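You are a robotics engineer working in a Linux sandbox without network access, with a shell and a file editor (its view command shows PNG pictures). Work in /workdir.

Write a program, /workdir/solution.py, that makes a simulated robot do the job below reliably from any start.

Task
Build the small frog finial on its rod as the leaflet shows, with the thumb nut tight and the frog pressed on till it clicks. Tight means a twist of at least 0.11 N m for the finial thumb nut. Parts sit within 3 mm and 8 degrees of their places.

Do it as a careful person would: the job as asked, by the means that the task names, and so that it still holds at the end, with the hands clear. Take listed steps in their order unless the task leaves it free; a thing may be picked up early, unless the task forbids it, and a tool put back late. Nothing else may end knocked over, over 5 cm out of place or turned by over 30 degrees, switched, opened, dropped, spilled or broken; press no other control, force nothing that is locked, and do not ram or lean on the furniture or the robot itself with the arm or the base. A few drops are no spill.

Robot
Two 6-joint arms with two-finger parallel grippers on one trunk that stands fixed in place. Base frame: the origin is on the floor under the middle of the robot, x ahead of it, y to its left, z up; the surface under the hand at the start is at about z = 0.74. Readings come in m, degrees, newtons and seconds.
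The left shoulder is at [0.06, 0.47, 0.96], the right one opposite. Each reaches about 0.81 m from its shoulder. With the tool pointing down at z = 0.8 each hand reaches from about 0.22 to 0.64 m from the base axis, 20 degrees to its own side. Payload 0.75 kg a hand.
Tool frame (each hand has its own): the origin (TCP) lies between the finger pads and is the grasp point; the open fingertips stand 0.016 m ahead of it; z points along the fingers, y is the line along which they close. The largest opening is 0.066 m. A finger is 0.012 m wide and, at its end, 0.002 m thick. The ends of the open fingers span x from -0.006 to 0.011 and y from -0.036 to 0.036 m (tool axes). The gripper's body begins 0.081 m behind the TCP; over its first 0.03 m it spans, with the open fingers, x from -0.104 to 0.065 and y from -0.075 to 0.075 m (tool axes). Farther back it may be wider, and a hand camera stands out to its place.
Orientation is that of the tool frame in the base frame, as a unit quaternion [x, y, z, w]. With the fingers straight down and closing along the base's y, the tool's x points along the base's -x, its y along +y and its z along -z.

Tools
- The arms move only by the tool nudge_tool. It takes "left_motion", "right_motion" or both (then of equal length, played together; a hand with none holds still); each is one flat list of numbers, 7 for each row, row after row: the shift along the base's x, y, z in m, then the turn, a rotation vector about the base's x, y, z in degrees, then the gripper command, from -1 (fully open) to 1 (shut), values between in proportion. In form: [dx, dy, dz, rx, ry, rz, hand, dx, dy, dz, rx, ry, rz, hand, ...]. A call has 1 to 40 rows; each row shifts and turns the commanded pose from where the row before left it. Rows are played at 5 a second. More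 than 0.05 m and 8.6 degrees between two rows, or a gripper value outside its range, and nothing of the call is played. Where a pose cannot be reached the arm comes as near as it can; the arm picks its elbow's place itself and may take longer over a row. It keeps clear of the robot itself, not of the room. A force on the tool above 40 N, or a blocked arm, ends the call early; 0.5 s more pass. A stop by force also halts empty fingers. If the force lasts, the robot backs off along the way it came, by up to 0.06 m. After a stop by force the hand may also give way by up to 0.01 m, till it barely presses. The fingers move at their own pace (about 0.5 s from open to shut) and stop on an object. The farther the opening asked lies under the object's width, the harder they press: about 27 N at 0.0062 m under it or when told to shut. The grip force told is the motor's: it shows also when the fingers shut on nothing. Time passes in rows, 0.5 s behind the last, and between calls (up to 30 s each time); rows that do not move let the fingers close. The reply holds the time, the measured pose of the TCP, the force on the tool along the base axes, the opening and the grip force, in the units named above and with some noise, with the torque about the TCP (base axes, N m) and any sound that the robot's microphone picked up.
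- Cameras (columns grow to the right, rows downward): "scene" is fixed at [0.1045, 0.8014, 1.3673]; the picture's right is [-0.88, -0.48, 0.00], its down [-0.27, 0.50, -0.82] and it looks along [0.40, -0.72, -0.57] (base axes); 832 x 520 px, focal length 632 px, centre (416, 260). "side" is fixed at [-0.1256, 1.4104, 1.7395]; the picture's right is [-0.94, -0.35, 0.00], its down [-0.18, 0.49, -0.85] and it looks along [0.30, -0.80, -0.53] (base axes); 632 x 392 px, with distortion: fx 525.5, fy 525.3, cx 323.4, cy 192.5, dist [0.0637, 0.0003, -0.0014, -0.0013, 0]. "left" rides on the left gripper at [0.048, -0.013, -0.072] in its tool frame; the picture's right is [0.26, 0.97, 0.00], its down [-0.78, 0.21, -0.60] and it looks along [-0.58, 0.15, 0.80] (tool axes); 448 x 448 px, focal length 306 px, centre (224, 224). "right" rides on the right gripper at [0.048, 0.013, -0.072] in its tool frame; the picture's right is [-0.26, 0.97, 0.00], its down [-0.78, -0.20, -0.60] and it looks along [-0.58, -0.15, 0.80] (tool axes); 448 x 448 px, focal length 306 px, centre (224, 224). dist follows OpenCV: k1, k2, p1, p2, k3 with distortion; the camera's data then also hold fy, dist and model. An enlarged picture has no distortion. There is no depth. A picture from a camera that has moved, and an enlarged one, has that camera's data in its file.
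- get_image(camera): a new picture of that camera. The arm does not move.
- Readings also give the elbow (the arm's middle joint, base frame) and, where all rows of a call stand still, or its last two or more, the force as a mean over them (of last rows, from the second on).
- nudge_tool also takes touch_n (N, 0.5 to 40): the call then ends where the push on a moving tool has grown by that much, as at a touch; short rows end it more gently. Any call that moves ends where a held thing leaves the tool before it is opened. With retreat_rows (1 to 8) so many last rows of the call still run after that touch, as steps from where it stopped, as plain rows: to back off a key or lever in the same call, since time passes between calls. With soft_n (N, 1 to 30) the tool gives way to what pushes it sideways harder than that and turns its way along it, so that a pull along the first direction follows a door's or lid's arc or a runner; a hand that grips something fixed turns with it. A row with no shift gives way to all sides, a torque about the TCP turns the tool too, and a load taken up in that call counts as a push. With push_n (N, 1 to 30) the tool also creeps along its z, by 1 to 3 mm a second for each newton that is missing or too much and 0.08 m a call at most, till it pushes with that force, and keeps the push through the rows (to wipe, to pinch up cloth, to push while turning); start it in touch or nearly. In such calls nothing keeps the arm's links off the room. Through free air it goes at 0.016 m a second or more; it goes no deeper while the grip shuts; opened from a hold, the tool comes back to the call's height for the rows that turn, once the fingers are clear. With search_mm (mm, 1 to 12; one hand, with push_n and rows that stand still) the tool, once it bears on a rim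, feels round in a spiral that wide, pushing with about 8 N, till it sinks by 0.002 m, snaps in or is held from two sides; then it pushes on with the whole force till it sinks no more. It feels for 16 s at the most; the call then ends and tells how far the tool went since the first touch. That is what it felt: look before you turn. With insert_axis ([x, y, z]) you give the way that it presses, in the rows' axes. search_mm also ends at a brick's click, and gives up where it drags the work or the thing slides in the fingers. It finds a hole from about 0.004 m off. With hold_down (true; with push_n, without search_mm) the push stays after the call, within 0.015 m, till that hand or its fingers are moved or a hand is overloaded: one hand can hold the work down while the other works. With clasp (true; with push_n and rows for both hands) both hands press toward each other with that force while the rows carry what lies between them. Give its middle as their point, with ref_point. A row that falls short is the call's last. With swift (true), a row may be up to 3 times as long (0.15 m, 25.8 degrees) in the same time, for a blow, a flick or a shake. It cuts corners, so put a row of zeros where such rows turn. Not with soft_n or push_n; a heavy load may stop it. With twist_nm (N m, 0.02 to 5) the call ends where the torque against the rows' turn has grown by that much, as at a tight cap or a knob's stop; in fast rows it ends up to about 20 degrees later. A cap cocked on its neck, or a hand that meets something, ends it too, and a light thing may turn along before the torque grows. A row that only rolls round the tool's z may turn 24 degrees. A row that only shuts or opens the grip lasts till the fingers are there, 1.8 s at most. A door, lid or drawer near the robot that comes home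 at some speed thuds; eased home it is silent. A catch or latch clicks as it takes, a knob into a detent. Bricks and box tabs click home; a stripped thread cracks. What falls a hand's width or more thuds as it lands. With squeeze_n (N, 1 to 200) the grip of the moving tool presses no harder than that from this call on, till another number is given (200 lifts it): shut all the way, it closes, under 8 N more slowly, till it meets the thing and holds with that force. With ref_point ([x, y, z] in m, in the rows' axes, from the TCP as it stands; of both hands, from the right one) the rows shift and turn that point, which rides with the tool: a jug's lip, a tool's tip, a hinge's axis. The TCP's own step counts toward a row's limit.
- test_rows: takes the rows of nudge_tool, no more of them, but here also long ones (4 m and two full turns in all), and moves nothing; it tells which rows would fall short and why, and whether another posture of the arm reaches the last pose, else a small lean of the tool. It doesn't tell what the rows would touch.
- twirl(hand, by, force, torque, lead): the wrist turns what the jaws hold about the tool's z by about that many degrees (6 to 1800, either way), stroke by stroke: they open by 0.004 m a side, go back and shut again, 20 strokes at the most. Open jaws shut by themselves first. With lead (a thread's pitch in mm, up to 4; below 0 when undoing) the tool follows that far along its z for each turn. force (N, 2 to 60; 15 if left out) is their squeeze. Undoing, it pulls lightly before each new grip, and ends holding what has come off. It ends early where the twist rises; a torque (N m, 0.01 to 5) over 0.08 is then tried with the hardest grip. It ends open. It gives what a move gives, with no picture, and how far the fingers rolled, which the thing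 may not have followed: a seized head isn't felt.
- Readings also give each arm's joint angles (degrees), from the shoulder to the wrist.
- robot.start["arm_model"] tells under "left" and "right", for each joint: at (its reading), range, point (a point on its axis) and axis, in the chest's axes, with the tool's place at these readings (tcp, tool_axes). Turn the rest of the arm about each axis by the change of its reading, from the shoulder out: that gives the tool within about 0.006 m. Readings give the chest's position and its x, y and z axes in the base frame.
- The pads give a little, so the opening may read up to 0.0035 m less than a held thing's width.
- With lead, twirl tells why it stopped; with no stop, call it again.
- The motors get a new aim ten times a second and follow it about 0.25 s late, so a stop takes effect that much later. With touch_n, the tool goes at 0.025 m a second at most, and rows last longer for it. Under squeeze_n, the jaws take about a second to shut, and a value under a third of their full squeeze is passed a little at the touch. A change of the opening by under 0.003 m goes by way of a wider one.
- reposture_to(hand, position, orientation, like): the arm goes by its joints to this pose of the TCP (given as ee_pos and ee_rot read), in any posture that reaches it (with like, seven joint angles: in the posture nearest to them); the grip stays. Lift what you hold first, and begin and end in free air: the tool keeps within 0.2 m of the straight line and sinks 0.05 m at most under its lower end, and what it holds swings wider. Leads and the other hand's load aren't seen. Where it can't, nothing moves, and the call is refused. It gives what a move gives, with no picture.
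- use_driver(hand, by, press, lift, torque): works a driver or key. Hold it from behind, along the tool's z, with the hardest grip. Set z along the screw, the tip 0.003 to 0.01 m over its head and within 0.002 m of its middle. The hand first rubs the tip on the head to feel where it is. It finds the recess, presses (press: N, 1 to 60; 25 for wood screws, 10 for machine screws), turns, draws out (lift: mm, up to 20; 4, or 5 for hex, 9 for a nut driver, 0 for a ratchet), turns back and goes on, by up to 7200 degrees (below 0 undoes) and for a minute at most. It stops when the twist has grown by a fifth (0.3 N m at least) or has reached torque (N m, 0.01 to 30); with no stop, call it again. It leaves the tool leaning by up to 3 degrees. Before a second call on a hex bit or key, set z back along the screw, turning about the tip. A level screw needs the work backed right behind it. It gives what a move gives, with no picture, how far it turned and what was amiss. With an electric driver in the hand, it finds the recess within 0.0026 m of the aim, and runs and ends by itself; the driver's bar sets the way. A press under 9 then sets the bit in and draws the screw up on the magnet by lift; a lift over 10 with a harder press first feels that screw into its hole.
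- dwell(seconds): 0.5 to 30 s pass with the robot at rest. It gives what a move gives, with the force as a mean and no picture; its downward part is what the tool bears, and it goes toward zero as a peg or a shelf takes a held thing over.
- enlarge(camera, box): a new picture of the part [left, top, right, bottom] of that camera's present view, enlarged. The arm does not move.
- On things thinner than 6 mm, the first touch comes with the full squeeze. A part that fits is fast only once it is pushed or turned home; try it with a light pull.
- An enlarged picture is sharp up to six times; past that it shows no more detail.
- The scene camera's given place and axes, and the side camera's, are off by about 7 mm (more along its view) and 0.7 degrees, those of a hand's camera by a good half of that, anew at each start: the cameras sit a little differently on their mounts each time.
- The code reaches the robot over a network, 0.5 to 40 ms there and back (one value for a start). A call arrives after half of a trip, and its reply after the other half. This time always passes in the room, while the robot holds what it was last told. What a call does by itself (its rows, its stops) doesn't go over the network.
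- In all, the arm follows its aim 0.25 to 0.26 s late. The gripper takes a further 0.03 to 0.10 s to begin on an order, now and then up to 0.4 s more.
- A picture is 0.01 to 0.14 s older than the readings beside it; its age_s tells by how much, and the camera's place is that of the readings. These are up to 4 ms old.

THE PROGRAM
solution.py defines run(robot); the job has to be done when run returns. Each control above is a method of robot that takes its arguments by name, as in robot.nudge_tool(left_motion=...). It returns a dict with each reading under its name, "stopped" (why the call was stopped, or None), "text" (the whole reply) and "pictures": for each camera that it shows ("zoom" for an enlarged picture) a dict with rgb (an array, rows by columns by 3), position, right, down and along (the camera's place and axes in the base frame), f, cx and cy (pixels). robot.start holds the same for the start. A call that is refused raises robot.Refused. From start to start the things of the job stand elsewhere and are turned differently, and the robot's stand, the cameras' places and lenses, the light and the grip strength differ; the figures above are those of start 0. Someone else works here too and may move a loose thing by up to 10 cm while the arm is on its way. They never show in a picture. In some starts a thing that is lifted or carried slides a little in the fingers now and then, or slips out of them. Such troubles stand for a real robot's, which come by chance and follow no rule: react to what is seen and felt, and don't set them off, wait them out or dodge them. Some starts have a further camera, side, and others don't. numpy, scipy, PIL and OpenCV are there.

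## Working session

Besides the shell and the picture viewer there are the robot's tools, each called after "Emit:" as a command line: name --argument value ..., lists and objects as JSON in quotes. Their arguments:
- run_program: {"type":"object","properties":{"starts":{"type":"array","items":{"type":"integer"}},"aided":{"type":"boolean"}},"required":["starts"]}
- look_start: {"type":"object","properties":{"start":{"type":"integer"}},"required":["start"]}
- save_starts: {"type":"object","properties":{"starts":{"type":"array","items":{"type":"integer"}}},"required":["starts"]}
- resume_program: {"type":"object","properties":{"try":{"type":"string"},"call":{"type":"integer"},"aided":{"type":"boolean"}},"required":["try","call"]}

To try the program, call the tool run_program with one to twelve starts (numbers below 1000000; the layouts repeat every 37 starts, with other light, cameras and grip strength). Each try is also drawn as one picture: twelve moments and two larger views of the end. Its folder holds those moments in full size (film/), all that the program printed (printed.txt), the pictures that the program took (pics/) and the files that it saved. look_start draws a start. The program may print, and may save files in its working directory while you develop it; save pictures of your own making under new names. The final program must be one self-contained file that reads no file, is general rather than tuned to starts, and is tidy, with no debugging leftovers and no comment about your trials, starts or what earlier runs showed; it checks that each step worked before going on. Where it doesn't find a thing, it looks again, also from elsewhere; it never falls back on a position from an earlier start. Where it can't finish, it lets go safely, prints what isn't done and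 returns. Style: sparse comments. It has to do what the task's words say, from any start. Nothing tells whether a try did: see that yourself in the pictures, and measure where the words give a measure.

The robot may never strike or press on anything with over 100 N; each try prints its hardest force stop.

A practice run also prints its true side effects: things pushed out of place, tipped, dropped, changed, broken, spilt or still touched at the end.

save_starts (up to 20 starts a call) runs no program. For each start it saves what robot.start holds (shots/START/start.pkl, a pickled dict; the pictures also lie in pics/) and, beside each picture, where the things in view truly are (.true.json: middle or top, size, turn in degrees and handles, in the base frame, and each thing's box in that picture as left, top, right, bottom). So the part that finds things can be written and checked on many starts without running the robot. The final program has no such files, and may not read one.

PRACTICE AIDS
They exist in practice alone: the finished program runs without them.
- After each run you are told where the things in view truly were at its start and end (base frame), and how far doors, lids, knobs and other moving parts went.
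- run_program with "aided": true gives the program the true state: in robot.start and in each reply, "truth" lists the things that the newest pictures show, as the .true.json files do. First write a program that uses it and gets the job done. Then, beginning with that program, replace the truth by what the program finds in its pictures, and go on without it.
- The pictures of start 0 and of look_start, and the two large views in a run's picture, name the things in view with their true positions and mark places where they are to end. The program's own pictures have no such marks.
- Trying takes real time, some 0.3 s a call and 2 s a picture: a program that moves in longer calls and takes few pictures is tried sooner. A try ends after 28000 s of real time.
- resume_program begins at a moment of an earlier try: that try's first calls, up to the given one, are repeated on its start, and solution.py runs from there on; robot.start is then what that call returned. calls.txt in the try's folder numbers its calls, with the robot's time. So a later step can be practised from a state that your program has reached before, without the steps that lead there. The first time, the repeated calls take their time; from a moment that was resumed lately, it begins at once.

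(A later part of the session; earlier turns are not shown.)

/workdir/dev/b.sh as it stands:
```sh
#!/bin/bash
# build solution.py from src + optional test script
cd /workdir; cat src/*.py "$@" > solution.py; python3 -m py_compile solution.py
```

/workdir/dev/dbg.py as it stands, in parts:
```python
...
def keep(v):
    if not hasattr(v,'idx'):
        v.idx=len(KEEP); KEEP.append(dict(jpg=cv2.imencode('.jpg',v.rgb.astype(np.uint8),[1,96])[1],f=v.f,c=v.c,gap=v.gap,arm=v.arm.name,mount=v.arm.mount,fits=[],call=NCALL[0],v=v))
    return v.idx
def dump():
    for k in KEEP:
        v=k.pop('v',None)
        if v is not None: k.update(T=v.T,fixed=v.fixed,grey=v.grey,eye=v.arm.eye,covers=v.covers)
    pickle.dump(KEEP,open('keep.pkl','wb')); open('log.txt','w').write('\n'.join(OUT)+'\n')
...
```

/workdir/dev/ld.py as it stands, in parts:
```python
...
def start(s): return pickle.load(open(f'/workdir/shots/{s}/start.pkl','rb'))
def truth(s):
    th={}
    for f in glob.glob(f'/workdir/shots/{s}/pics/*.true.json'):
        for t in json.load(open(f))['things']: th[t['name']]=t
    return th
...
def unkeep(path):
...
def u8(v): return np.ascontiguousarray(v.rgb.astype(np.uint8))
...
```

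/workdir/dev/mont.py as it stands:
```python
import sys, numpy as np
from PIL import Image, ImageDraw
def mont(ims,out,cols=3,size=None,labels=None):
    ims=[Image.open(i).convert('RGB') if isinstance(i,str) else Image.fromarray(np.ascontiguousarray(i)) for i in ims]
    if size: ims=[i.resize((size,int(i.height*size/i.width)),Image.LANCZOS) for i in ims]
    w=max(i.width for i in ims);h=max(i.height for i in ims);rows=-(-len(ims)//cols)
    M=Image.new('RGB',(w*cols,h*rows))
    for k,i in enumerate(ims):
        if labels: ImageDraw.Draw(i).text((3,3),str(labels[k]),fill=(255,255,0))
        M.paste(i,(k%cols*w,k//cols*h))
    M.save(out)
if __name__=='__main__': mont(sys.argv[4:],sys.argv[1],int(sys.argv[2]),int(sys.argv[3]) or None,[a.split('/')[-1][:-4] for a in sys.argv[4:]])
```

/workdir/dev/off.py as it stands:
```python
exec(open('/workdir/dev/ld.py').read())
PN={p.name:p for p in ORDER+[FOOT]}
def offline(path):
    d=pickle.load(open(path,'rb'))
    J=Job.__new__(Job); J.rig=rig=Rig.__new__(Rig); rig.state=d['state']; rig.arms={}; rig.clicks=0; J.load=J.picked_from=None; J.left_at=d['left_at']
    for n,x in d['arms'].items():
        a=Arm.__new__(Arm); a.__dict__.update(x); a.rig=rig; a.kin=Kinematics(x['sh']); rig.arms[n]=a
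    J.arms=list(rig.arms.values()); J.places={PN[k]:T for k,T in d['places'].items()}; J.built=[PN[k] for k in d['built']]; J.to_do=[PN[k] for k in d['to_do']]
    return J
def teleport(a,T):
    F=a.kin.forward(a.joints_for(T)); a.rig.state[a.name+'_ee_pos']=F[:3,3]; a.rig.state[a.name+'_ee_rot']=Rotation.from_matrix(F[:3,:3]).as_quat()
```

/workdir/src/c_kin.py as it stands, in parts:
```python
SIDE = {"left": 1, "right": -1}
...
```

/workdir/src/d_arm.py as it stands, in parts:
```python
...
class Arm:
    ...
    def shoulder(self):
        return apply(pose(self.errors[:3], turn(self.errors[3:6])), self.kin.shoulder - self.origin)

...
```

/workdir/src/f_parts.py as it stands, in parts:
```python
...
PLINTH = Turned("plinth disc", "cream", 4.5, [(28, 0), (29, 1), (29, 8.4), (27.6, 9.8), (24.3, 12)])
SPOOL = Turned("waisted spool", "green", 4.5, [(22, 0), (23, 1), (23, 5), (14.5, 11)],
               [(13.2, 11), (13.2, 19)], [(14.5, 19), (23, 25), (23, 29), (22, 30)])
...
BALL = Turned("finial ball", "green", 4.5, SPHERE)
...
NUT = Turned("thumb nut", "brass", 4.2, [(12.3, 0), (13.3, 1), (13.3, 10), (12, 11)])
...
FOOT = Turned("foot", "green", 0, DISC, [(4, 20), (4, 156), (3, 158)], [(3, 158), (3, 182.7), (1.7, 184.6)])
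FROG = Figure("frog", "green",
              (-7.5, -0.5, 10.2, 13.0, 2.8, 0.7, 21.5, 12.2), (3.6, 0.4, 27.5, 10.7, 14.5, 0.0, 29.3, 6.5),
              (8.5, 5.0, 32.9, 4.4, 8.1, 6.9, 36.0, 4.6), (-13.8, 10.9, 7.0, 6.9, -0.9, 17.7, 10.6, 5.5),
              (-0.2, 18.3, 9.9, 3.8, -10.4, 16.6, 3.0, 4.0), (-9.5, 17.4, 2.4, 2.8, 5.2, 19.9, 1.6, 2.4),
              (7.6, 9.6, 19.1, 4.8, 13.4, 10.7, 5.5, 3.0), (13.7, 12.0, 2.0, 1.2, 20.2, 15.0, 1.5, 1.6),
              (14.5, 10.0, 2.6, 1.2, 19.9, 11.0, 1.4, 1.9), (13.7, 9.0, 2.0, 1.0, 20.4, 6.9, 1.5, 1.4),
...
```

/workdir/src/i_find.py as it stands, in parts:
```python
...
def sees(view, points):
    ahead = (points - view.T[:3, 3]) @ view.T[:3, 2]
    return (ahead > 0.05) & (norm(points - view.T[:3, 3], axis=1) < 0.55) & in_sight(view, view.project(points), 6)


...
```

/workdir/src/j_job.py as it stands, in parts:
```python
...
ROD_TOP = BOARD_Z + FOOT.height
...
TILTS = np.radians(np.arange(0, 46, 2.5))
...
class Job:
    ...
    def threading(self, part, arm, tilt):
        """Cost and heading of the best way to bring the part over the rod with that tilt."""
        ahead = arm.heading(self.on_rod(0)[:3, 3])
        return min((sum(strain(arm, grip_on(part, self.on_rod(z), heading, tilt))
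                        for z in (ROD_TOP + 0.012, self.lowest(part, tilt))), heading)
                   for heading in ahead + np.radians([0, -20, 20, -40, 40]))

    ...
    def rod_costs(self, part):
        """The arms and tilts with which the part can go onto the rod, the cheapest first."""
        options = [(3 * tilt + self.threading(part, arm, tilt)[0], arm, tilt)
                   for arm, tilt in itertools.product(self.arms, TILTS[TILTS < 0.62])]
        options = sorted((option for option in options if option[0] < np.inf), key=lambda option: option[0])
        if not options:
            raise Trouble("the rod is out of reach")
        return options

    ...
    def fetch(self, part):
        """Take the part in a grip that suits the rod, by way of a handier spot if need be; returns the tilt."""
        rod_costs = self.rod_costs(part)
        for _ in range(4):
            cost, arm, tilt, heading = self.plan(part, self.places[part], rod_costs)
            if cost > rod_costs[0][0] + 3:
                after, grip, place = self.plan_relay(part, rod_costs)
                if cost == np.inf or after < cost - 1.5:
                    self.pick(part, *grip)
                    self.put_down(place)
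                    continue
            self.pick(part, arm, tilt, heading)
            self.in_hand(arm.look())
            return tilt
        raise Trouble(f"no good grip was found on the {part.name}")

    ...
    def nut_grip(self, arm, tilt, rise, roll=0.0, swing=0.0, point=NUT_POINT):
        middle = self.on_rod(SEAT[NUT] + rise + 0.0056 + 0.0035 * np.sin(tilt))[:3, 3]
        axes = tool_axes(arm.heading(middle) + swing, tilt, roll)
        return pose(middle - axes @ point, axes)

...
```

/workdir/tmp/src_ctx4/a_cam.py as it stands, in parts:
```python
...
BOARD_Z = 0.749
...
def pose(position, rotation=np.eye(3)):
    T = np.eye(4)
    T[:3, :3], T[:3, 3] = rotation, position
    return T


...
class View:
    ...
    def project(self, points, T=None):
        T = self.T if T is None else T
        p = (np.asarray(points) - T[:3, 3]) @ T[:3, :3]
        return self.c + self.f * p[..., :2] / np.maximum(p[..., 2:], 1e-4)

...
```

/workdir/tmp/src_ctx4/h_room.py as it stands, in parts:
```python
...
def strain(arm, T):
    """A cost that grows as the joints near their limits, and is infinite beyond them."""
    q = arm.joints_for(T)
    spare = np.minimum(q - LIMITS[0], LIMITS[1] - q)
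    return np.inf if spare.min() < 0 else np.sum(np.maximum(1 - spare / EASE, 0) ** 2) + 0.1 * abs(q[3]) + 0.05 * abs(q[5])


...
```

```bash
cd /workdir && python3 - <<'P'
def sub(f,a,b):
    s=open(f).read(); assert s.count(a)==1,(f,a); open(f,'w').write(s.replace(a,b))
f='src/j_job.py'
sub(f,'for z in (ROD_TOP + 0.012, self.lowest','for z in (ROD_TOP + 0.026, self.lowest')
sub(f,'''        options = [(3 * tilt + self.threading(part, arm, tilt)[0], arm, tilt)
                   for arm, tilt in itertools.product(self.arms, TILTS[TILTS < 0.62])]
''','''        options = [(3 * tilt + 10 * max(tilt - 0.6, 0) + self.threading(part, arm, tilt)[0], arm, tilt)
                   for arm, tilt in itertools.product(self.arms, TILTS)]
''')
sub(f,'if cost > rod_costs[0][0] + 3:','if cost > rod_costs[0][0] + 1.5:')
P
cat > tmp/o2.py <<'E'
exec(open('dev/off.py').read())
J=offline('runs/033_start3/mount_disc.pkl'); a=J.arms[0]
for s in range(20):
    st=start(s); th=truth(s); f=np.array(th['weighted finial foot']['centre']); B=th['finial project board']['centre']
    sh=[np.add(st['chest position'],st['arm_model'][n]['point'][1]) for n in SIDE]
    print(s,round(min(norm((f-x)[:2]) for x in sh),3),'shz',round(sh[0][2],3),'shy',round(sh[0][1],2),'foot rel',(f-B)[:2].round(2),'board',np.round(B[:2],2))
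sh=a.shoulder(); print(sh)
for d in np.arange(.56,.72,.02):
    J.places[FOOT]=pose([sh[0]+d,sh[1],BOARD_Z]); out=[]
    for P in (PLINTH,SPOOL,BALL,NUT,FROG):
        try: c,_,t=J.rod_costs(P)[0]; out.append(f'{np.degrees(t):.0f}/{c:.1f}')
        except Trouble: out.append('-')
    print(round(d,2),out,min((round(3*t+strain(a,J.nut_grip(a,t,.007)),1),round(np.degrees(t))) for t in TILTS))
E
python3 tmp/o2.py; dev/b.sh dev/dbg.py
```

```text
0 0.648 shz 0.96 shy 0.47 foot rel [ 0.07 -0.03] board [0.47 0.06]
1 0.619 shz 0.96 shy 0.47 foot rel [ 0.12 -0.11] board [ 0.46 -0.03]
2 0.515 shz 0.96 shy 0.47 foot rel [-0.11 -0.06] board [ 0.52 -0.03]
3 0.625 shz 0.96 shy 0.47 foot rel [0.05 0.  ] board [ 0.47 -0.04]
4 0.549 shz 0.96 shy 0.47 foot rel [-0.12 -0.06] board [0.47 0.06]
5 0.578 shz 0.96 shy 0.47 foot rel [-0.04 -0.02] board [0.46 0.04]
6 0.555 shz 0.96 shy 0.47 foot rel [0.11 0.28] board [ 0.46 -0.03]
7 0.647 shz 0.96 shy 0.47 foot rel [ 0.09 -0.  ] board [0.47 0.06]
8 0.66 shz 0.96 shy 0.47 foot rel [ 0.08 -0.01] board [ 0.46 -0.01]
9 0.595 shz 0.96 shy 0.47 foot rel [0.06 0.  ] board [0.41 0.05]
10 0.434 shz 0.96 shy 0.47 foot rel [-0.1  -0.04] board [ 0.42 -0.08]
11 0.641 shz 0.96 shy 0.47 foot rel [ 0.09 -0.01] board [0.42 0.01]
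12 0.655 shz 0.96 shy 0.47 foot rel [0.06 0.02] board [ 0.47 -0.04]
13 0.458 shz 0.96 shy 0.47 foot rel [-0.1  -0.01] board [0.46 0.13]
14 0.618 shz 0.96 shy 0.47 foot rel [ 0.11 -0.04] board [ 0.47 -0.08]
15 0.641 shz 0.96 shy 0.47 foot rel [0.09 0.04] board [0.47 0.02]
16 0.571 shz 0.96 shy 0.47 foot rel [-0.01 -0.04] board [0.42 0.02]
17 0.624 shz 0.96 shy 0.47 foot rel [ 0.1 -0. ] board [ 0.47 -0.1 ]
18 0.614 shz 0.96 shy 0.47 foot rel [ 0.1  -0.16] board [0.41 0.1 ]
19 0.532 shz 0.96 shy 0.47 foot rel [-0.09 -0.04] board [ 0.47 -0.01]
[-0.4   0.52  0.96]
0.56 ['7/0.5', '10/0.6', '10/0.6', '7/0.5', '7/0.5'] (np.float64(0.2), 2)
0.58 ['12/0.8', '15/0.9', '15/0.9', '12/0.8', '12/0.8'] (np.float64(0.5), 7)
0.6 ['18/1.1', '20/1.2', '20/1.2', '18/1.1', '18/1.1'] (np.float64(0.8), 12)
0.62 ['22/1.3', '25/1.4', '25/1.4', '22/1.3', '22/1.3'] (np.float64(1.0), 18)
0.64 ['28/1.6', '30/1.7', '30/1.7', '28/1.6', '30/1.6'] (np.float64(1.3), 22)
0.66 ['32/1.9', '35/2.1', '32/2.1', '32/1.9', '32/1.9'] (np.float64(1.6), 28)
0.68 ['35/2.5', '38/2.9', '35/2.9', '35/2.6', '35/2.6'] (np.float64(1.9), 32)
0.7 ['40/3.7', '42/4.1', '42/4.1', '40/3.8', '40/3.9'] (np.float64(2.2), 38)
```

Emit:
run_program --starts '[0,1,5,7,8,9,10,11,12,13,14,15]'

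```text
start 0: the program ran to its end; ended at 1329 s after 951 calls; force stops 0; side effects: none; picture: runs/034_start0/film.png
truly, at the start (base frame, m): weighted finial foot middle [0.537, 0.032, 0.841], turned -132.0 degrees; plinth disc middle [0.565, -0.202, 0.755], turned 162.0 degrees; waisted spool middle [0.573, 0.323, 0.764], turned -171.0 degrees; bead ring middle [0.502, 0.178, 0.754], turned 36.0 degrees; flared cup middle [0.314, 0.025, 0.757], turned -160.0 degrees; finial ball middle [0.327, 0.38, 0.774], turned -106.0 degrees; neck collar middle [0.492, -0.186, 0.756], turned 155.0 degrees; lily pad middle [0.348, -0.132, 0.753], turned -163.0 degrees; finial thumb nut middle [0.48, 0.246, 0.754], turned 122.0 degrees; little frog middle [0.401, 0.003, 0.768], turned 36.0 degrees; finial project board middle [0.47, 0.065, 0.744], turned -90.0 degrees
truly, at the end (base frame, m): weighted finial foot middle [0.534, 0.029, 0.841], turned -137.0 degrees; plinth disc middle [0.534, 0.029, 0.775], turned 102.0 degrees; waisted spool middle [0.534, 0.029, 0.796], turned -174.0 degrees; bead ring middle [0.533, 0.029, 0.816], turned 51.0 degrees; flared cup middle [0.534, 0.029, 0.829], turned 150.0 degrees; finial ball middle [0.533, 0.029, 0.862], turned -15.0 degrees; neck collar middle [0.534, 0.028, 0.894], turned 76.0 degrees; lily pad middle [0.534, 0.028, 0.916], turned -148.0 degrees; finial thumb nut middle [0.534, 0.029, 0.906], turned -176.0 degrees; little frog middle [0.535, 0.028, 0.941], turned 47.0 degrees
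Attempt 1 with the flared cup: the flared cup is not seen where it was.
Attempt 1 with the neck collar: the neck collar is not in the hand.
The finial is built, with the thumb nut tight and the frog clicked on.
calls 817 time 1329.4 cpu 61 real 2363

start 1: the program ran to its end; ended at 1051 s after 716 calls; force stops 0; side effects: none; picture: runs/034_start1/film.png
truly, at the start (base frame, m): weighted finial foot middle [0.58, -0.134, 0.841], turned 94.0 degrees; plinth disc middle [0.558, -0.323, 0.755], turned -168.0 degrees; waisted spool middle [0.306, 0.252, 0.764], turned -174.0 degrees; bead ring middle [0.323, -0.036, 0.754], turned -16.0 degrees; flared cup middle [0.309, -0.269, 0.757], turned 112.0 degrees; finial ball middle [0.36, 0.182, 0.774], turned -14.0 degrees; neck collar middle [0.366, -0.154, 0.756], turned 79.0 degrees; lily pad middle [0.557, 0.207, 0.753], turned -81.0 degrees; finial thumb nut middle [0.479, 0.117, 0.754], turned -132.0 degrees; little frog middle [0.424, -0.342, 0.768], turned 76.0 degrees; finial project board middle [0.463, -0.026, 0.744], turned -91.0 degrees
truly, at the end (base frame, m): weighted finial foot middle [0.582, -0.133, 0.841], turned 94.0 degrees; plinth disc middle [0.582, -0.133, 0.775], turned 178.0 degrees; waisted spool middle [0.583, -0.133, 0.796], turned 138.0 degrees; bead ring middle [0.582, -0.133, 0.816], turned -44.0 degrees; flared cup middle [0.582, -0.133, 0.829], turned -122.0 degrees; finial ball middle [0.583, -0.134, 0.862], turned -61.0 degrees; neck collar middle [0.582, -0.133, 0.894], turned 86.0 degrees; lily pad middle [0.583, -0.133, 0.916], turned -140.0 degrees; little frog middle [0.583, -0.133, 0.941], turned 122.0 degrees
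Attempt 1 with the thumb nut: the thumb nut is not seen in the hand as it was gripped.
The finial is built, with the thumb nut tight and the frog clicked on.
calls 598 time 1050.6 cpu 44 real 1865

start 5: the program ran to its end; ended at 1297 s after 764 calls; force stops 0; side effects: none; picture: runs/034_start5/film.png
truly, at the start (base frame, m): weighted finial foot middle [0.428, 0.024, 0.841], turned -75.0 degrees; plinth disc middle [0.343, -0.165, 0.755], turned -116.0 degrees; waisted spool middle [0.3, 0.278, 0.764], turned 32.0 degrees; bead ring middle [0.58, 0.232, 0.754], turned 16.0 degrees; flared cup middle [0.513, 0.166, 0.757], turned -123.0 degrees; finial ball middle [0.467, 0.358, 0.774], turned 52.0 degrees; neck collar middle [0.498, -0.275, 0.756], turned -8.0 degrees; lily pad middle [0.487, 0.261, 0.753], turned 129.0 degrees; finial thumb nut middle [0.535, 0.35, 0.754], turned 2.0 degrees; little frog middle [0.553, 0.065, 0.768], turned -123.0 degrees; finial project board middle [0.463, 0.04, 0.744], turned -89.0 degrees
truly, at the end (base frame, m): weighted finial foot middle [0.425, 0.024, 0.841], turned -79.0 degrees; plinth disc middle [0.424, 0.024, 0.775], turned -57.0 degrees; waisted spool middle [0.425, 0.024, 0.796], turned 56.0 degrees; bead ring middle [0.424, 0.024, 0.816], turned -15.0 degrees; flared cup middle [0.425, 0.024, 0.829], turned -140.0 degrees; finial ball middle [0.424, 0.024, 0.862], turned 13.0 degrees; neck collar middle [0.424, 0.024, 0.894], turned 12.0 degrees; lily pad middle [0.425, 0.024, 0.916], turned 104.0 degrees; finial thumb nut middle [0.425, 0.024, 0.906], turned -61.0 degrees; little frog middle [0.53, 0.228, 0.762], turned 81.0 degrees
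Attempt 1 with the plinth disc: the plinth disc is not seen where it was.
Attempt 1 with the frog: the left arm was stopped on its way (stopped in row 9 (left hand): the held thing left the tool; the commanded pose is now the measured one).
Attempt 2 with the frog: the frog is not seen on the rod.
Attempt 3 with the frog: the frog is not seen on the rod.
Attempt 4 with the frog: the frog is not seen on the rod.
Attempt 5 with the frog: the frog is not seen on the rod.
Attempt 6 with the frog: the frog is not seen on the rod.
Attempt 7 with the frog: the frog is not seen on the rod.
Gave up: the frog could not be fitted.
Not done: frog.
calls 572 time 1297.1 cpu 131 real 1984

start 7: the program ran to its end; ended at 1007 s after 719 calls; force stops 0; side effects: none; picture: runs/034_start7/film.png
truly, at the start (base frame, m): weighted finial foot middle [0.562, 0.062, 0.841], turned -111.0 degrees; plinth disc middle [0.358, -0.013, 0.755], turned 120.0 degrees; waisted spool middle [0.445, -0.055, 0.764], turned 61.0 degrees; bead ring middle [0.566, 0.345, 0.754], turned 95.0 degrees; flared cup middle [0.485, -0.271, 0.757], turned 84.0 degrees; finial ball middle [0.602, 0.183, 0.774], turned 26.0 degrees; neck collar middle [0.5, -0.167, 0.756], turned -60.0 degrees; lily pad middle [0.429, 0.082, 0.753], turned 161.0 degrees; finial thumb nut middle [0.511, 0.307, 0.754], turned -101.0 degrees; little frog middle [0.568, -0.205, 0.768], turned 0.0 degrees; finial project board middle [0.47, 0.065, 0.744], turned -90.0 degrees; finial leaflet middle [0.776, 0.12, 0.873], turned -88.0 degrees
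truly, at the end (base frame, m): weighted finial foot middle [0.562, 0.062, 0.841], turned -111.0 degrees; plinth disc middle [0.562, 0.062, 0.775], turned 139.0 degrees; waisted spool middle [0.561, 0.061, 0.796], turned 74.0 degrees; bead ring middle [0.561, 0.062, 0.816], turned 38.0 degrees; flared cup middle [0.561, 0.062, 0.829], turned 136.0 degrees; finial ball middle [0.561, 0.062, 0.862], turned 12.0 degrees; neck collar middle [0.562, 0.061, 0.894], turned 21.0 degrees; lily pad middle [0.562, 0.062, 0.916], turned 141.0 degrees; finial thumb nut middle [0.562, 0.062, 0.906], turned 82.0 degrees; little frog middle [0.563, 0.061, 0.941], turned 50.0 degrees
The finial is built, with the thumb nut tight and the frog clicked on.
calls 614 time 1006.8 cpu 32 real 1919

start 8: the program ran to its end; ended at 1233 s after 905 calls; force stops 0; side effects: none; picture: runs/034_start8/film.png
truly, at the start (base frame, m): weighted finial foot middle [0.54, -0.017, 0.841], turned -106.0 degrees; plinth disc middle [0.344, -0.016, 0.755], turned -41.0 degrees; waisted spool middle [0.445, 0.097, 0.764], turned 154.0 degrees; bead ring middle [0.52, 0.299, 0.754], turned -79.0 degrees; flared cup middle [0.318, -0.133, 0.757], turned -1.0 degrees; finial ball middle [0.539, 0.205, 0.774], turned 15.0 degrees; neck collar middle [0.607, -0.207, 0.756], turned 26.0 degrees; lily pad middle [0.373, 0.311, 0.753], turned 103.0 degrees; finial thumb nut middle [0.3, 0.207, 0.754], turned -41.0 degrees; little frog middle [0.459, -0.206, 0.768], turned 37.0 degrees; finial project board middle [0.459, -0.011, 0.744], turned -91.0 degrees
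truly, at the end (base frame, m): weighted finial foot middle [0.545, -0.026, 0.841], turned -119.0 degrees; plinth disc middle [0.544, -0.026, 0.775], turned -40.0 degrees; waisted spool middle [0.544, -0.026, 0.796], turned 129.0 degrees; bead ring middle [0.544, -0.026, 0.816], turned -21.0 degrees; flared cup middle [0.544, -0.026, 0.829], turned 177.0 degrees; finial ball middle [0.544, -0.025, 0.862], turned -46.0 degrees; neck collar middle [0.545, -0.025, 0.894], turned 18.0 degrees; lily pad middle [0.545, -0.025, 0.916], turned -51.0 degrees; finial thumb nut middle [0.545, -0.026, 0.906], turned 137.0 degrees; little frog middle [0.544, -0.026, 0.941], turned -47.0 degrees
Attempt 1 with the flared cup: the flared cup is not in the hand.
The finial is built, with the thumb nut tight and the frog clicked on.
calls 780 time 1232.8 cpu 45 real 2450

start 9: the program ran to its end; ended at 746 s after 489 calls; force stops 0; side effects: none; picture: runs/034_start9/film.png
truly, at the start (base frame, m): weighted finial foot middle [0.478, 0.046, 0.841], turned 47.0 degrees; plinth disc middle [0.506, -0.231, 0.755], turned -41.0 degrees; waisted spool middle [0.429, 0.175, 0.764], turned -174.0 degrees; bead ring middle [0.361, 0.155, 0.754], turned 93.0 degrees; flared cup middle [0.481, -0.105, 0.757], turned -111.0 degrees; finial ball middle [0.28, 0.174, 0.774], turned -126.0 degrees; neck collar middle [0.363, 0.087, 0.756], turned -103.0 degrees; lily pad middle [0.28, 0.002, 0.753], turned -95.0 degrees; finial thumb nut middle [0.336, 0.329, 0.754], turned 162.0 degrees; little frog middle [0.42, -0.222, 0.768], turned -37.0 degrees; finial project board middle [0.414, 0.046, 0.744], turned -89.0 degrees; finial leaflet middle [0.719,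 0.118, 0.873], turned -90.0 degrees
truly, at the end (base frame, m): weighted finial foot middle [0.473, 0.045, 0.841], turned 41.0 degrees; plinth disc middle [0.474, 0.045, 0.775], turned -130.0 degrees; waisted spool middle [0.473, 0.046, 0.796], turned 172.0 degrees; bead ring middle [0.473, 0.046, 0.816], turned -161.0 degrees; flared cup middle [0.473, 0.045, 0.829], turned -80.0 degrees; finial ball middle [0.474, 0.046, 0.862], turned -83.0 degrees; neck collar middle [0.474, 0.046, 0.894], turned -92.0 degrees; lily pad middle [0.474, 0.045, 0.916], turned -76.0 degrees; finial thumb nut middle [0.473, 0.045, 0.906], turned 161.0 degrees; little frog middle [0.474, 0.045, 0.941], turned 44.0 degrees
The finial is built, with the thumb nut tight and the frog clicked on.
calls 394 time 745.8 cpu 38 real 1298

start 10: the program ran to its end; ended at 820 s after 549 calls; force stops 0; side effects: none; picture: runs/034_start10/film.png
truly, at the start (base frame, m): weighted finial foot middle [0.319, -0.122, 0.841], turned -93.0 degrees; plinth disc middle [0.296, -0.331, 0.755], turned 21.0 degrees; waisted spool middle [0.459, 0.227, 0.764], turned 127.0 degrees; bead ring middle [0.441, -0.154, 0.754], turned 145.0 degrees; flared cup middle [0.575, -0.276, 0.757], turned 172.0 degrees; finial ball middle [0.424, -0.015, 0.774], turned 11.0 degrees; neck collar middle [0.314, -0.228, 0.756], turned 175.0 degrees; lily pad middle [0.313, -0.004, 0.753], turned 30.0 degrees; finial thumb nut middle [0.371, 0.067, 0.754], turned -179.0 degrees; little frog middle [0.54, -0.168, 0.768], turned -166.0 degrees; finial project board middle [0.42, -0.085, 0.744], turned -90.0 degrees; finial leaflet middle [0.715, -0.071, 0.873], turned -91.0 degrees
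truly, at the end (base frame, m): weighted finial foot middle [0.319, -0.122, 0.841], turned -93.0 degrees; plinth disc middle [0.319, -0.122, 0.775], turned 43.0 degrees; waisted spool middle [0.318, -0.123, 0.796], turned 83.0 degrees; bead ring middle [0.318, -0.123, 0.816], turned 166.0 degrees; flared cup middle [0.318, -0.123, 0.829], turned 117.0 degrees; finial ball middle [0.318, -0.123, 0.862], turned 9.0 degrees; neck collar middle [0.318, -0.123, 0.894], turned -180.0 degrees; lily pad middle [0.318, -0.123, 0.916], turned 37.0 degrees; finial thumb nut middle [0.319, -0.122, 0.906], turned 135.0 degrees; little frog middle [0.319, -0.122, 0.941], turned 143.0 degrees
Attempt 1 with the thumb nut: the thumb nut is not seen where it was.
The finial is built, with the thumb nut tight and the frog clicked on.
calls 438 time 819.9 cpu 40 real 1487

start 11: the program ran to its end; ended at 897 s after 623 calls; force stops 0; side effects: none; picture: runs/034_start11/film.png
truly, at the start (base frame, m): weighted finial foot middle [0.502, -0.006, 0.841], turned 150.0 degrees; plinth disc middle [0.516, -0.252, 0.755], turned 85.0 degrees; waisted spool middle [0.269, 0.158, 0.764], turned -25.0 degrees; bead ring middle [0.385, 0.0, 0.754], turned -2.0 degrees; flared cup middle [0.326, -0.13, 0.757], turned -128.0 degrees; finial ball middle [0.439, 0.213, 0.774], turned 166.0 degrees; neck collar middle [0.307, -0.239, 0.756], turned 6.0 degrees; lily pad middle [0.314, 0.036, 0.753], turned 166.0 degrees; finial thumb nut middle [0.299, 0.292, 0.754], turned 95.0 degrees; little frog middle [0.315, -0.054, 0.768], turned 42.0 degrees; finial project board middle [0.417, 0.007, 0.744], turned -90.0 degrees
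truly, at the end (base frame, m): weighted finial foot middle [0.505, -0.013, 0.841], turned 139.0 degrees; plinth disc middle [0.505, -0.012, 0.775], turned 124.0 degrees; waisted spool middle [0.504, -0.013, 0.796], turned -61.0 degrees; bead ring middle [0.504, -0.013, 0.816], turned -7.0 degrees; flared cup middle [0.505, -0.013, 0.829], turned 124.0 degrees; finial ball middle [0.505, -0.013, 0.862], turned -87.0 degrees; neck collar middle [0.505, -0.013, 0.894], turned 125.0 degrees; lily pad middle [0.504, -0.012, 0.916], turned -123.0 degrees; finial thumb nut middle [0.505, -0.013, 0.906], turned 171.0 degrees; little frog middle [0.506, -0.012, 0.941], turned 136.0 degrees
The finial is built, with the thumb nut tight and the frog clicked on.
calls 529 time 896.9 cpu 31 real 1600

start 12: the program ran to its end; ended at 973 s after 481 calls; force stops 0; side effects: none; picture: runs/034_start12/film.png
truly, at the start (base frame, m): weighted finial foot middle [0.53, -0.014, 0.841], turned 17.0 degrees; plinth disc middle [0.528, -0.318, 0.755], turned -130.0 degrees; waisted spool middle [0.602, 0.206, 0.764], turned -93.0 degrees; bead ring middle [0.468, 0.155, 0.754], turned 18.0 degrees; flared cup middle [0.408, -0.271, 0.757], turned -174.0 degrees; finial ball middle [0.392, 0.298, 0.774], turned -91.0 degrees; neck collar middle [0.309, 0.042, 0.756], turned -120.0 degrees; lily pad middle [0.361, -0.097, 0.753], turned -127.0 degrees; finial thumb nut middle [0.289, -0.111, 0.752], turned -95.0 degrees; little frog middle [0.441, -0.359, 0.768], turned -5.0 degrees; finial project board middle [0.47, -0.035, 0.744], turned -90.0 degrees
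truly, at the end (base frame, m): weighted finial foot middle [0.53, -0.014, 0.841], turned 16.0 degrees; plinth disc middle [0.53, -0.014, 0.775], turned 1.0 degrees; waisted spool middle [0.529, -0.014, 0.796], turned -126.0 degrees; bead ring middle [0.53, -0.014, 0.816], turned -81.0 degrees; flared cup middle [0.529, -0.014, 0.829], turned -24.0 degrees; finial ball middle [0.529, -0.014, 0.862], turned 109.0 degrees; neck collar middle [0.53, -0.014, 0.894], turned -111.0 degrees; lily pad middle [0.361, -0.097, 0.753], turned -127.0 degrees; finial thumb nut middle [0.289, -0.111, 0.752], turned -95.0 degrees; little frog middle [0.441, -0.359, 0.768], turned -5.0 degrees
Attempt 1 with the thumb nut: the thumb nut is not seen where it was.
Attempt 2 with the thumb nut: the thumb nut is not seen where it was.
Attempt 3 with the thumb nut: the thumb nut is not seen where it was.
Attempt 4 with the thumb nut: the thumb nut is not seen where it was.
Attempt 5 with the thumb nut: the thumb nut is not seen where it was.
Attempt 6 with the thumb nut: the thumb nut is not seen where it was.
Attempt 7 with the thumb nut: the thumb nut is not seen where it was.
Gave up: the thumb nut could not be fitted.
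Not done: thumb nut, lily pad, frog.
calls 330 time 972.8 cpu 83 real 1314

start 13: the program ran to its end; ended at 736 s after 520 calls; force stops 0; side effects: none; picture: runs/034_start13/film.png
truly, at the start (base frame, m): weighted finial foot middle [0.359, 0.123, 0.841], turned 179.0 degrees; plinth disc middle [0.317, 0.021, 0.755], turned -103.0 degrees; waisted spool middle [0.56, 0.414, 0.764], turned 65.0 degrees; bead ring middle [0.299, 0.325, 0.754], turned 138.0 degrees; flared cup middle [0.342, -0.186, 0.757], turned -101.0 degrees; finial ball middle [0.427, 0.359, 0.774], turned 28.0 degrees; neck collar middle [0.31, -0.122, 0.756], turned 54.0 degrees; lily pad middle [0.395, 0.246, 0.753], turned -56.0 degrees; finial thumb nut middle [0.6, 0.127, 0.754], turned -4.0 degrees; little frog middle [0.537, 0.07, 0.768], turned -166.0 degrees; finial project board middle [0.46, 0.129, 0.744], turned -91.0 degrees
truly, at the end (base frame, m): weighted finial foot middle [0.354, 0.12, 0.841], turned 172.0 degrees; plinth disc middle [0.354, 0.12, 0.775], turned -84.0 degrees; waisted spool middle [0.353, 0.12, 0.796], turned 15.0 degrees; bead ring middle [0.353, 0.121, 0.816], turned 113.0 degrees; flared cup middle [0.354, 0.121, 0.829], turned -113.0 degrees; finial ball middle [0.354, 0.121, 0.862], turned -10.0 degrees; neck collar middle [0.354, 0.12, 0.894], turned 67.0 degrees; lily pad middle [0.353, 0.12, 0.916], turned -87.0 degrees; finial thumb nut middle [0.354, 0.12, 0.906], turned -31.0 degrees; little frog middle [0.353, 0.121, 0.941], turned -138.0 degrees
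The finial is built, with the thumb nut tight and the frog clicked on.
calls 421 time 736.0 cpu 31 real 1385

start 14: the program ran to its end; ended at 880 s after 628 calls; force stops 0; side effects: none; picture: runs/034_start14/film.png
truly, at the start (base frame, m): weighted finial foot middle [0.576, -0.13, 0.841], turned -169.0 degrees; plinth disc middle [0.319, -0.383, 0.755], turned -31.0 degrees; waisted spool middle [0.409, 0.141, 0.764], turned 6.0 degrees; bead ring middle [0.519, 0.24, 0.754], turned -137.0 degrees; flared cup middle [0.371, -0.251, 0.757], turned -99.0 degrees; finial ball middle [0.314, -0.11, 0.774], turned 47.0 degrees; neck collar middle [0.552, 0.025, 0.756], turned -155.0 degrees; lily pad middle [0.459, -0.003, 0.753], turned 52.0 degrees; finial thumb nut middle [0.457, -0.268, 0.754], turned 136.0 degrees; little frog middle [0.607, -0.31, 0.768], turned 33.0 degrees; finial project board middle [0.47, -0.085, 0.744], turned -90.0 degrees
truly, at the end (base frame, m): weighted finial foot middle [0.577, -0.129, 0.841], turned -172.0 degrees; plinth disc middle [0.576, -0.129, 0.775], turned 116.0 degrees; waisted spool middle [0.576, -0.129, 0.796], turned -41.0 degrees; bead ring middle [0.576, -0.129, 0.816], turned 159.0 degrees; flared cup middle [0.577, -0.129, 0.829], turned -62.0 degrees; finial ball middle [0.576, -0.129, 0.862], turned 48.0 degrees; neck collar middle [0.576, -0.128, 0.894], turned 161.0 degrees; lily pad middle [0.576, -0.129, 0.916], turned 36.0 degrees; finial thumb nut middle [0.577, -0.129, 0.906], turned 137.0 degrees; little frog middle [0.577, -0.128, 0.941], turned 123.0 degrees
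The finial is built, with the thumb nut tight and the frog clicked on.
calls 512 time 879.5 cpu 34 real 1585

start 15: the program ran to its end; ended at 1175 s after 779 calls; force stops 0; side effects: none; picture: runs/034_start15/film.png
truly, at the start (base frame, m): weighted finial foot middle [0.557, 0.065, 0.841], turned -140.0 degrees; plinth disc middle [0.523, -0.242, 0.755], turned 91.0 degrees; waisted spool middle [0.401, -0.026, 0.764], turned 24.0 degrees; bead ring middle [0.315, 0.274, 0.754], turned 111.0 degrees; flared cup middle [0.332, 0.054, 0.757], turned 19.0 degrees; finial ball middle [0.525, 0.253, 0.774], turned 6.0 degrees; neck collar middle [0.297, -0.126, 0.756], turned 10.0 degrees; lily pad middle [0.412, 0.091, 0.753], turned -14.0 degrees; finial thumb nut middle [0.38, 0.331, 0.754], turned -2.0 degrees; little frog middle [0.6, -0.192, 0.768], turned 50.0 degrees; finial project board middle [0.466, 0.023, 0.744], turned -91.0 degrees
truly, at the end (base frame, m): weighted finial foot middle [0.561, 0.062, 0.841], turned -153.0 degrees; plinth disc middle [0.561, 0.062, 0.775], turned 107.0 degrees; waisted spool middle [0.561, 0.062, 0.796], turned 26.0 degrees; bead ring middle [0.561, 0.062, 0.816], turned -128.0 degrees; flared cup middle [0.561, 0.061, 0.829], turned -9.0 degrees; finial ball middle [0.561, 0.061, 0.862], turned 5.0 degrees; neck collar middle [0.561, 0.061, 0.894], turned 11.0 degrees; lily pad middle [0.561, 0.062, 0.916], turned 23.0 degrees; finial thumb nut middle [0.561, 0.062, 0.906], turned 79.0 degrees; little frog middle [0.562, 0.061, 0.941], turned 51.0 degrees
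Attempt 1 with the thumb nut: the thumb nut is not seen between the fingers.
Attempt 1 with the frog: the frog is not seen where it was.
The finial is built, with the thumb nut tight and the frog clicked on.
calls 648 time 1175.4 cpu 50 real 1940
```

```bash
cd /workdir; grep -v "option\|twist\|see_nut" runs/034_start5/log.txt | sed -n '/mount frog/,$p' | head -22 | cut -c1-170; grep "option frog" runs/034_start5/log.txt | head -12; grep "thumb nut" runs/034_start12/log.txt | head -12 | cut -c1-150; for s in 0 8 1 15; do grep -B3 "TROUBLE" runs/034_start$s/log.txt | cut -c1-170; done; python3 - <<'P'
import json,glob
for s in range(20):
    th={}
    for f in glob.glob(f'/workdir/shots/{s}/pics/*.true.json'):
        for t in json.load(open(f))['things']: th[t['name']]=t
    B=th['finial project board']['centre']
    for n,t in th.items():
        if 'leaf' in n or 'board' in n: continue
        if t.get('tilt',0)>1 or abs(t['centre'][0]-B[0])>.16 or abs(t['centre'][1]-B[1])>.335: print(s,n,t.get('tilt'),round(t['centre'][0]-B[0],3),round(t['centre'][1]-B[1],3),t['centre'][2])
P
```

```text
 406   748.6 mount frog
 406   748.6 plan_relay frog 
 406   748.6   -> plan_relay (0.8075 (left 0.3927 -0.9622) [ 90. 250. 749.])
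 406   748.6 pick frog left 0.3927 -0.9622
 409   756.8    fit refit frog [102] 0.64 [ 0.1 -0.2 -0. ] [0. 0. 0.] gap 65.8
 410   758.4    fit refit frog [103] 0.61 [ 0.   0.1 -0. ] [-0.  -0.  -0.5] gap 65.8
 416   768.2 put_down [ 90. 250. 749.]
 421   777.8    push miss [-2.2  1.4  0.5] F [-8.2  2.6  6. ]
 421   777.8 let_go 0.8135
 423   781.2 pick frog left 0.2182 0.0182
 424   783.6    fit refit frog [105] 0.55 [-0.3 -1.6 -0. ] [ 0.  -0.   2.8] gap 66.1
 425   785.1    fit refit frog [106] 0.55 [ 0.1  0.1 -0. ] [ 0.   0.  -0.1] gap 66.1
 433   796.6    fit in_hand frog [107] 0.48 [ 0.4 -0.1 -1.2] [-0.4 -0.3  2.2] gap 44.5
 433   796.6 thread 0.2182
 434   799.5    REPLY nudge_tool stopped in row 9 (left hand): the held thing left the tool; the commanded pose is now the measured one ['heard: thud', 'stopped in row 9 
 435   800.3 TROUBLE in thread the left arm was stopped on its way (stopped in row 9 (left hand): the held thing left the tool; the commanded pose is now the measured one
 435   800.3 recover frog 
 435   800.3 withdraw left
 437   802.5 withdraw right
 452   856.9 take_stock  
 452   856.9 rise_on_rod frog
 453   874.3    fit refit foot [120] 0.74 [-0.1 -0.4 -0. ] [-0.  0. -0.] gap 65.6
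  14    55.2    option frog 0.63 [90.6 23.4] 146
  14    55.2    option frog 0.32 [214.2 -69.6] -4
  14    55.2    option frog 0.33 [215.4  33.3] -37
  14    55.2    option frog 0.17 [-46.5 -52.4] -129
  14    55.2    option frog 0.21 [-58.8  18.9] 11
  37   144.5    option frog 0.68 [90.3 23.5] 147
 452   856.9    option frog 0.33 [ 76.6 180.7] 139
 452   856.9    option frog 0.31 [214.5 -69.4] -3
 452   856.9    option frog 0.22 [-35.9  29.9] -147
 452   856.9    option frog 0.31 [215.2  32.6] -37
 452   856.9    option frog 0.24 [-64.5 -51. ] 136
 474   935.8    option frog 0.4 [ 59.6 200.6] -35
  14    53.7    option thumb nut 0.44 [-184.3  -75.7] 0
  14    53.7    option thumb nut 0.15 [-196.2  230.3] 0
  14    53.7    option thumb nut 0.27 [-65.4 345.4] 0
  14    53.7    option thumb nut 0.13 [-196.   317.7] 0
  14    53.7    option thumb nut 0.22 [-120.1  362.9] 0
  28   113.3    option thumb nut 0.57 [-180.9  -75.2] 0
  28   113.3    option thumb nut 0.15 [-193.7  211.1] 0
  28   113.3    option thumb nut 0.25 [-108.   361.8] 0
  28   113.3    option thumb nut 0.17 [-193.7  104.8] 0
  28   113.3    option thumb nut 0.0 [-192.  244.] 0
 186   447.9 mount thumb nut
 186   447.9 pick thumb nut right 0.5672 -0.5639
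  94   226.5 pick flared cup left 0.5672 -0.5239
  95   231.2    fit refit flared cup [32] 0.74 [ 0.7 -1.8 -0. ] [0. 0. 0.] gap 66.1
  96   233.4    fit refit flared cup [33] 0.12 [-3.2 -3.6  0. ] [-0. -0. -0.] gap 60.0
  96   233.4 TROUBLE in pick the flared cup is not seen where it was
--
 164   424.7    fit refit neck collar [59] 0.89 [-0.6  0.1  0. ] [ 0. -0. -0.] gap 66.0
 165   426.6    fit refit neck collar [60] 0.87 [ 0.  0. -0.] [-0. -0.  0.] gap 50.0
 173   437.0    REPLY nudge_tool stopped in row 7 (right hand): the held thing left the tool; the commanded pose is now the measured one ['stopped in row 7 (right hand): 
 174   437.8 TROUBLE in pick the neck collar is not in the hand
  87   220.3    fit refit flared cup [31] 0.82 [-0.2 -0.1 -0.1] [-0. -0. -0.] gap 65.9
  88   222.1    fit refit flared cup [32] 0.87 [ 0.2  0.2 -0. ] [ 0.  0. -0.] gap 60.0
  93   229.9    REPLY nudge_tool stopped in row 7 (right hand): the held thing left the tool; the commanded pose is now the measured one ['stopped in row 7 (right hand): 
  94   230.6 TROUBLE in pick the flared cup is not in the hand
 217   469.2    push miss [ 1.9  1.3 10.6] F [-0.4 -0.5  8.9]
 218   470.7    nofix 63
 218   470.7    fit in_hand thumb nut [63] 0.42 [ 2.7  1.3 -1.8] [-0.5  1.2 -0. ] gap 26.0
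 218   470.7 TROUBLE in thread the thumb nut is not seen in the hand as it was gripped
 496   827.2    twist 0.109 F [-1.   1.4  0.4] gap 27.0
 500   832.2    twist 0.025 F [3.6 2.7 2.1] gap 25.1
 503   836.0    fit see_nut thumb nut [83] 0.16 [3.  0.9 0.7] [ 0.  0. -0.] gap 35.8
 503   836.0 TROUBLE in run_down the thumb nut is not seen between the fingers
--
 596  1033.6 let_go 0.8135
 598  1036.7 pick frog left 0.5236 -0.8707
 600  1048.0    fit refit frog [111] 0.21 [-6.7 -7.7  0. ] [ 0.  -0.  -0.8] gap 65.9
 600  1048.0 TROUBLE in pick the frog is not seen where it was
3 waisted spool 0 -0.041 0.34 0.764
4 finial thumb nut 0 -0.168 0.035 0.754
5 waisted spool 0 -0.163 0.238 0.764
7 flared cup 0 0.015 -0.336 0.757
12 neck collar 0 -0.161 0.077 0.756
12 finial thumb nut 31 -0.181 -0.076 0.752
13 bead ring 0 -0.161 0.196 0.754
15 neck collar 0 -0.169 -0.149 0.756
16 little frog 0 -0.163 -0.214 0.768
19 finial thumb nut 32 -0.181 0.024 0.752
```

```bash
cd /workdir && cat > tmp/o3.py <<'E'
exec(open('dev/ld.py').read())
def crops(run,point,idxs,half=.05,n=4):
    D=pickle.load(open(f'runs/{run}/keep.pkl','rb')); out=[]
    for i in idxs:
        pickle.dump([D[i]],open('tmp/one.pkl','wb')); v=unkeep('tmp/one.pkl')[0]; v.covers=[]
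        p=np.array([point]); d=norm(p[0]-v.T[:3,3])
        if sees(v,p)[0]:
            c=v.project(p)[0]; h=half/d*v.f; k=400/(2*h); M=np.array([[k,0,-(c[0]-h)*k],[0,k,-(c[1]-h)*k]])
            out.append((d,i,cv2.warpAffine(u8(v),M,(400,400),flags=cv2.INTER_CUBIC)))
    out.sort(key=lambda o:o[0]); return [o[2] for o in out[:n]],[str(o[1]) for o in out[:n]]
if __name__=='__main__':
    a,la=crops('034_start5',[.067,.188,.762],range(108,150))
    b,lb=crops('034_start12',[-.181,-.076,.752],range(60,110),.035)
    mont(a+b,'tmp/a.png',4,400,labels=la+lb)
E
python3 tmp/o3.py
```

```text
(no output)
```

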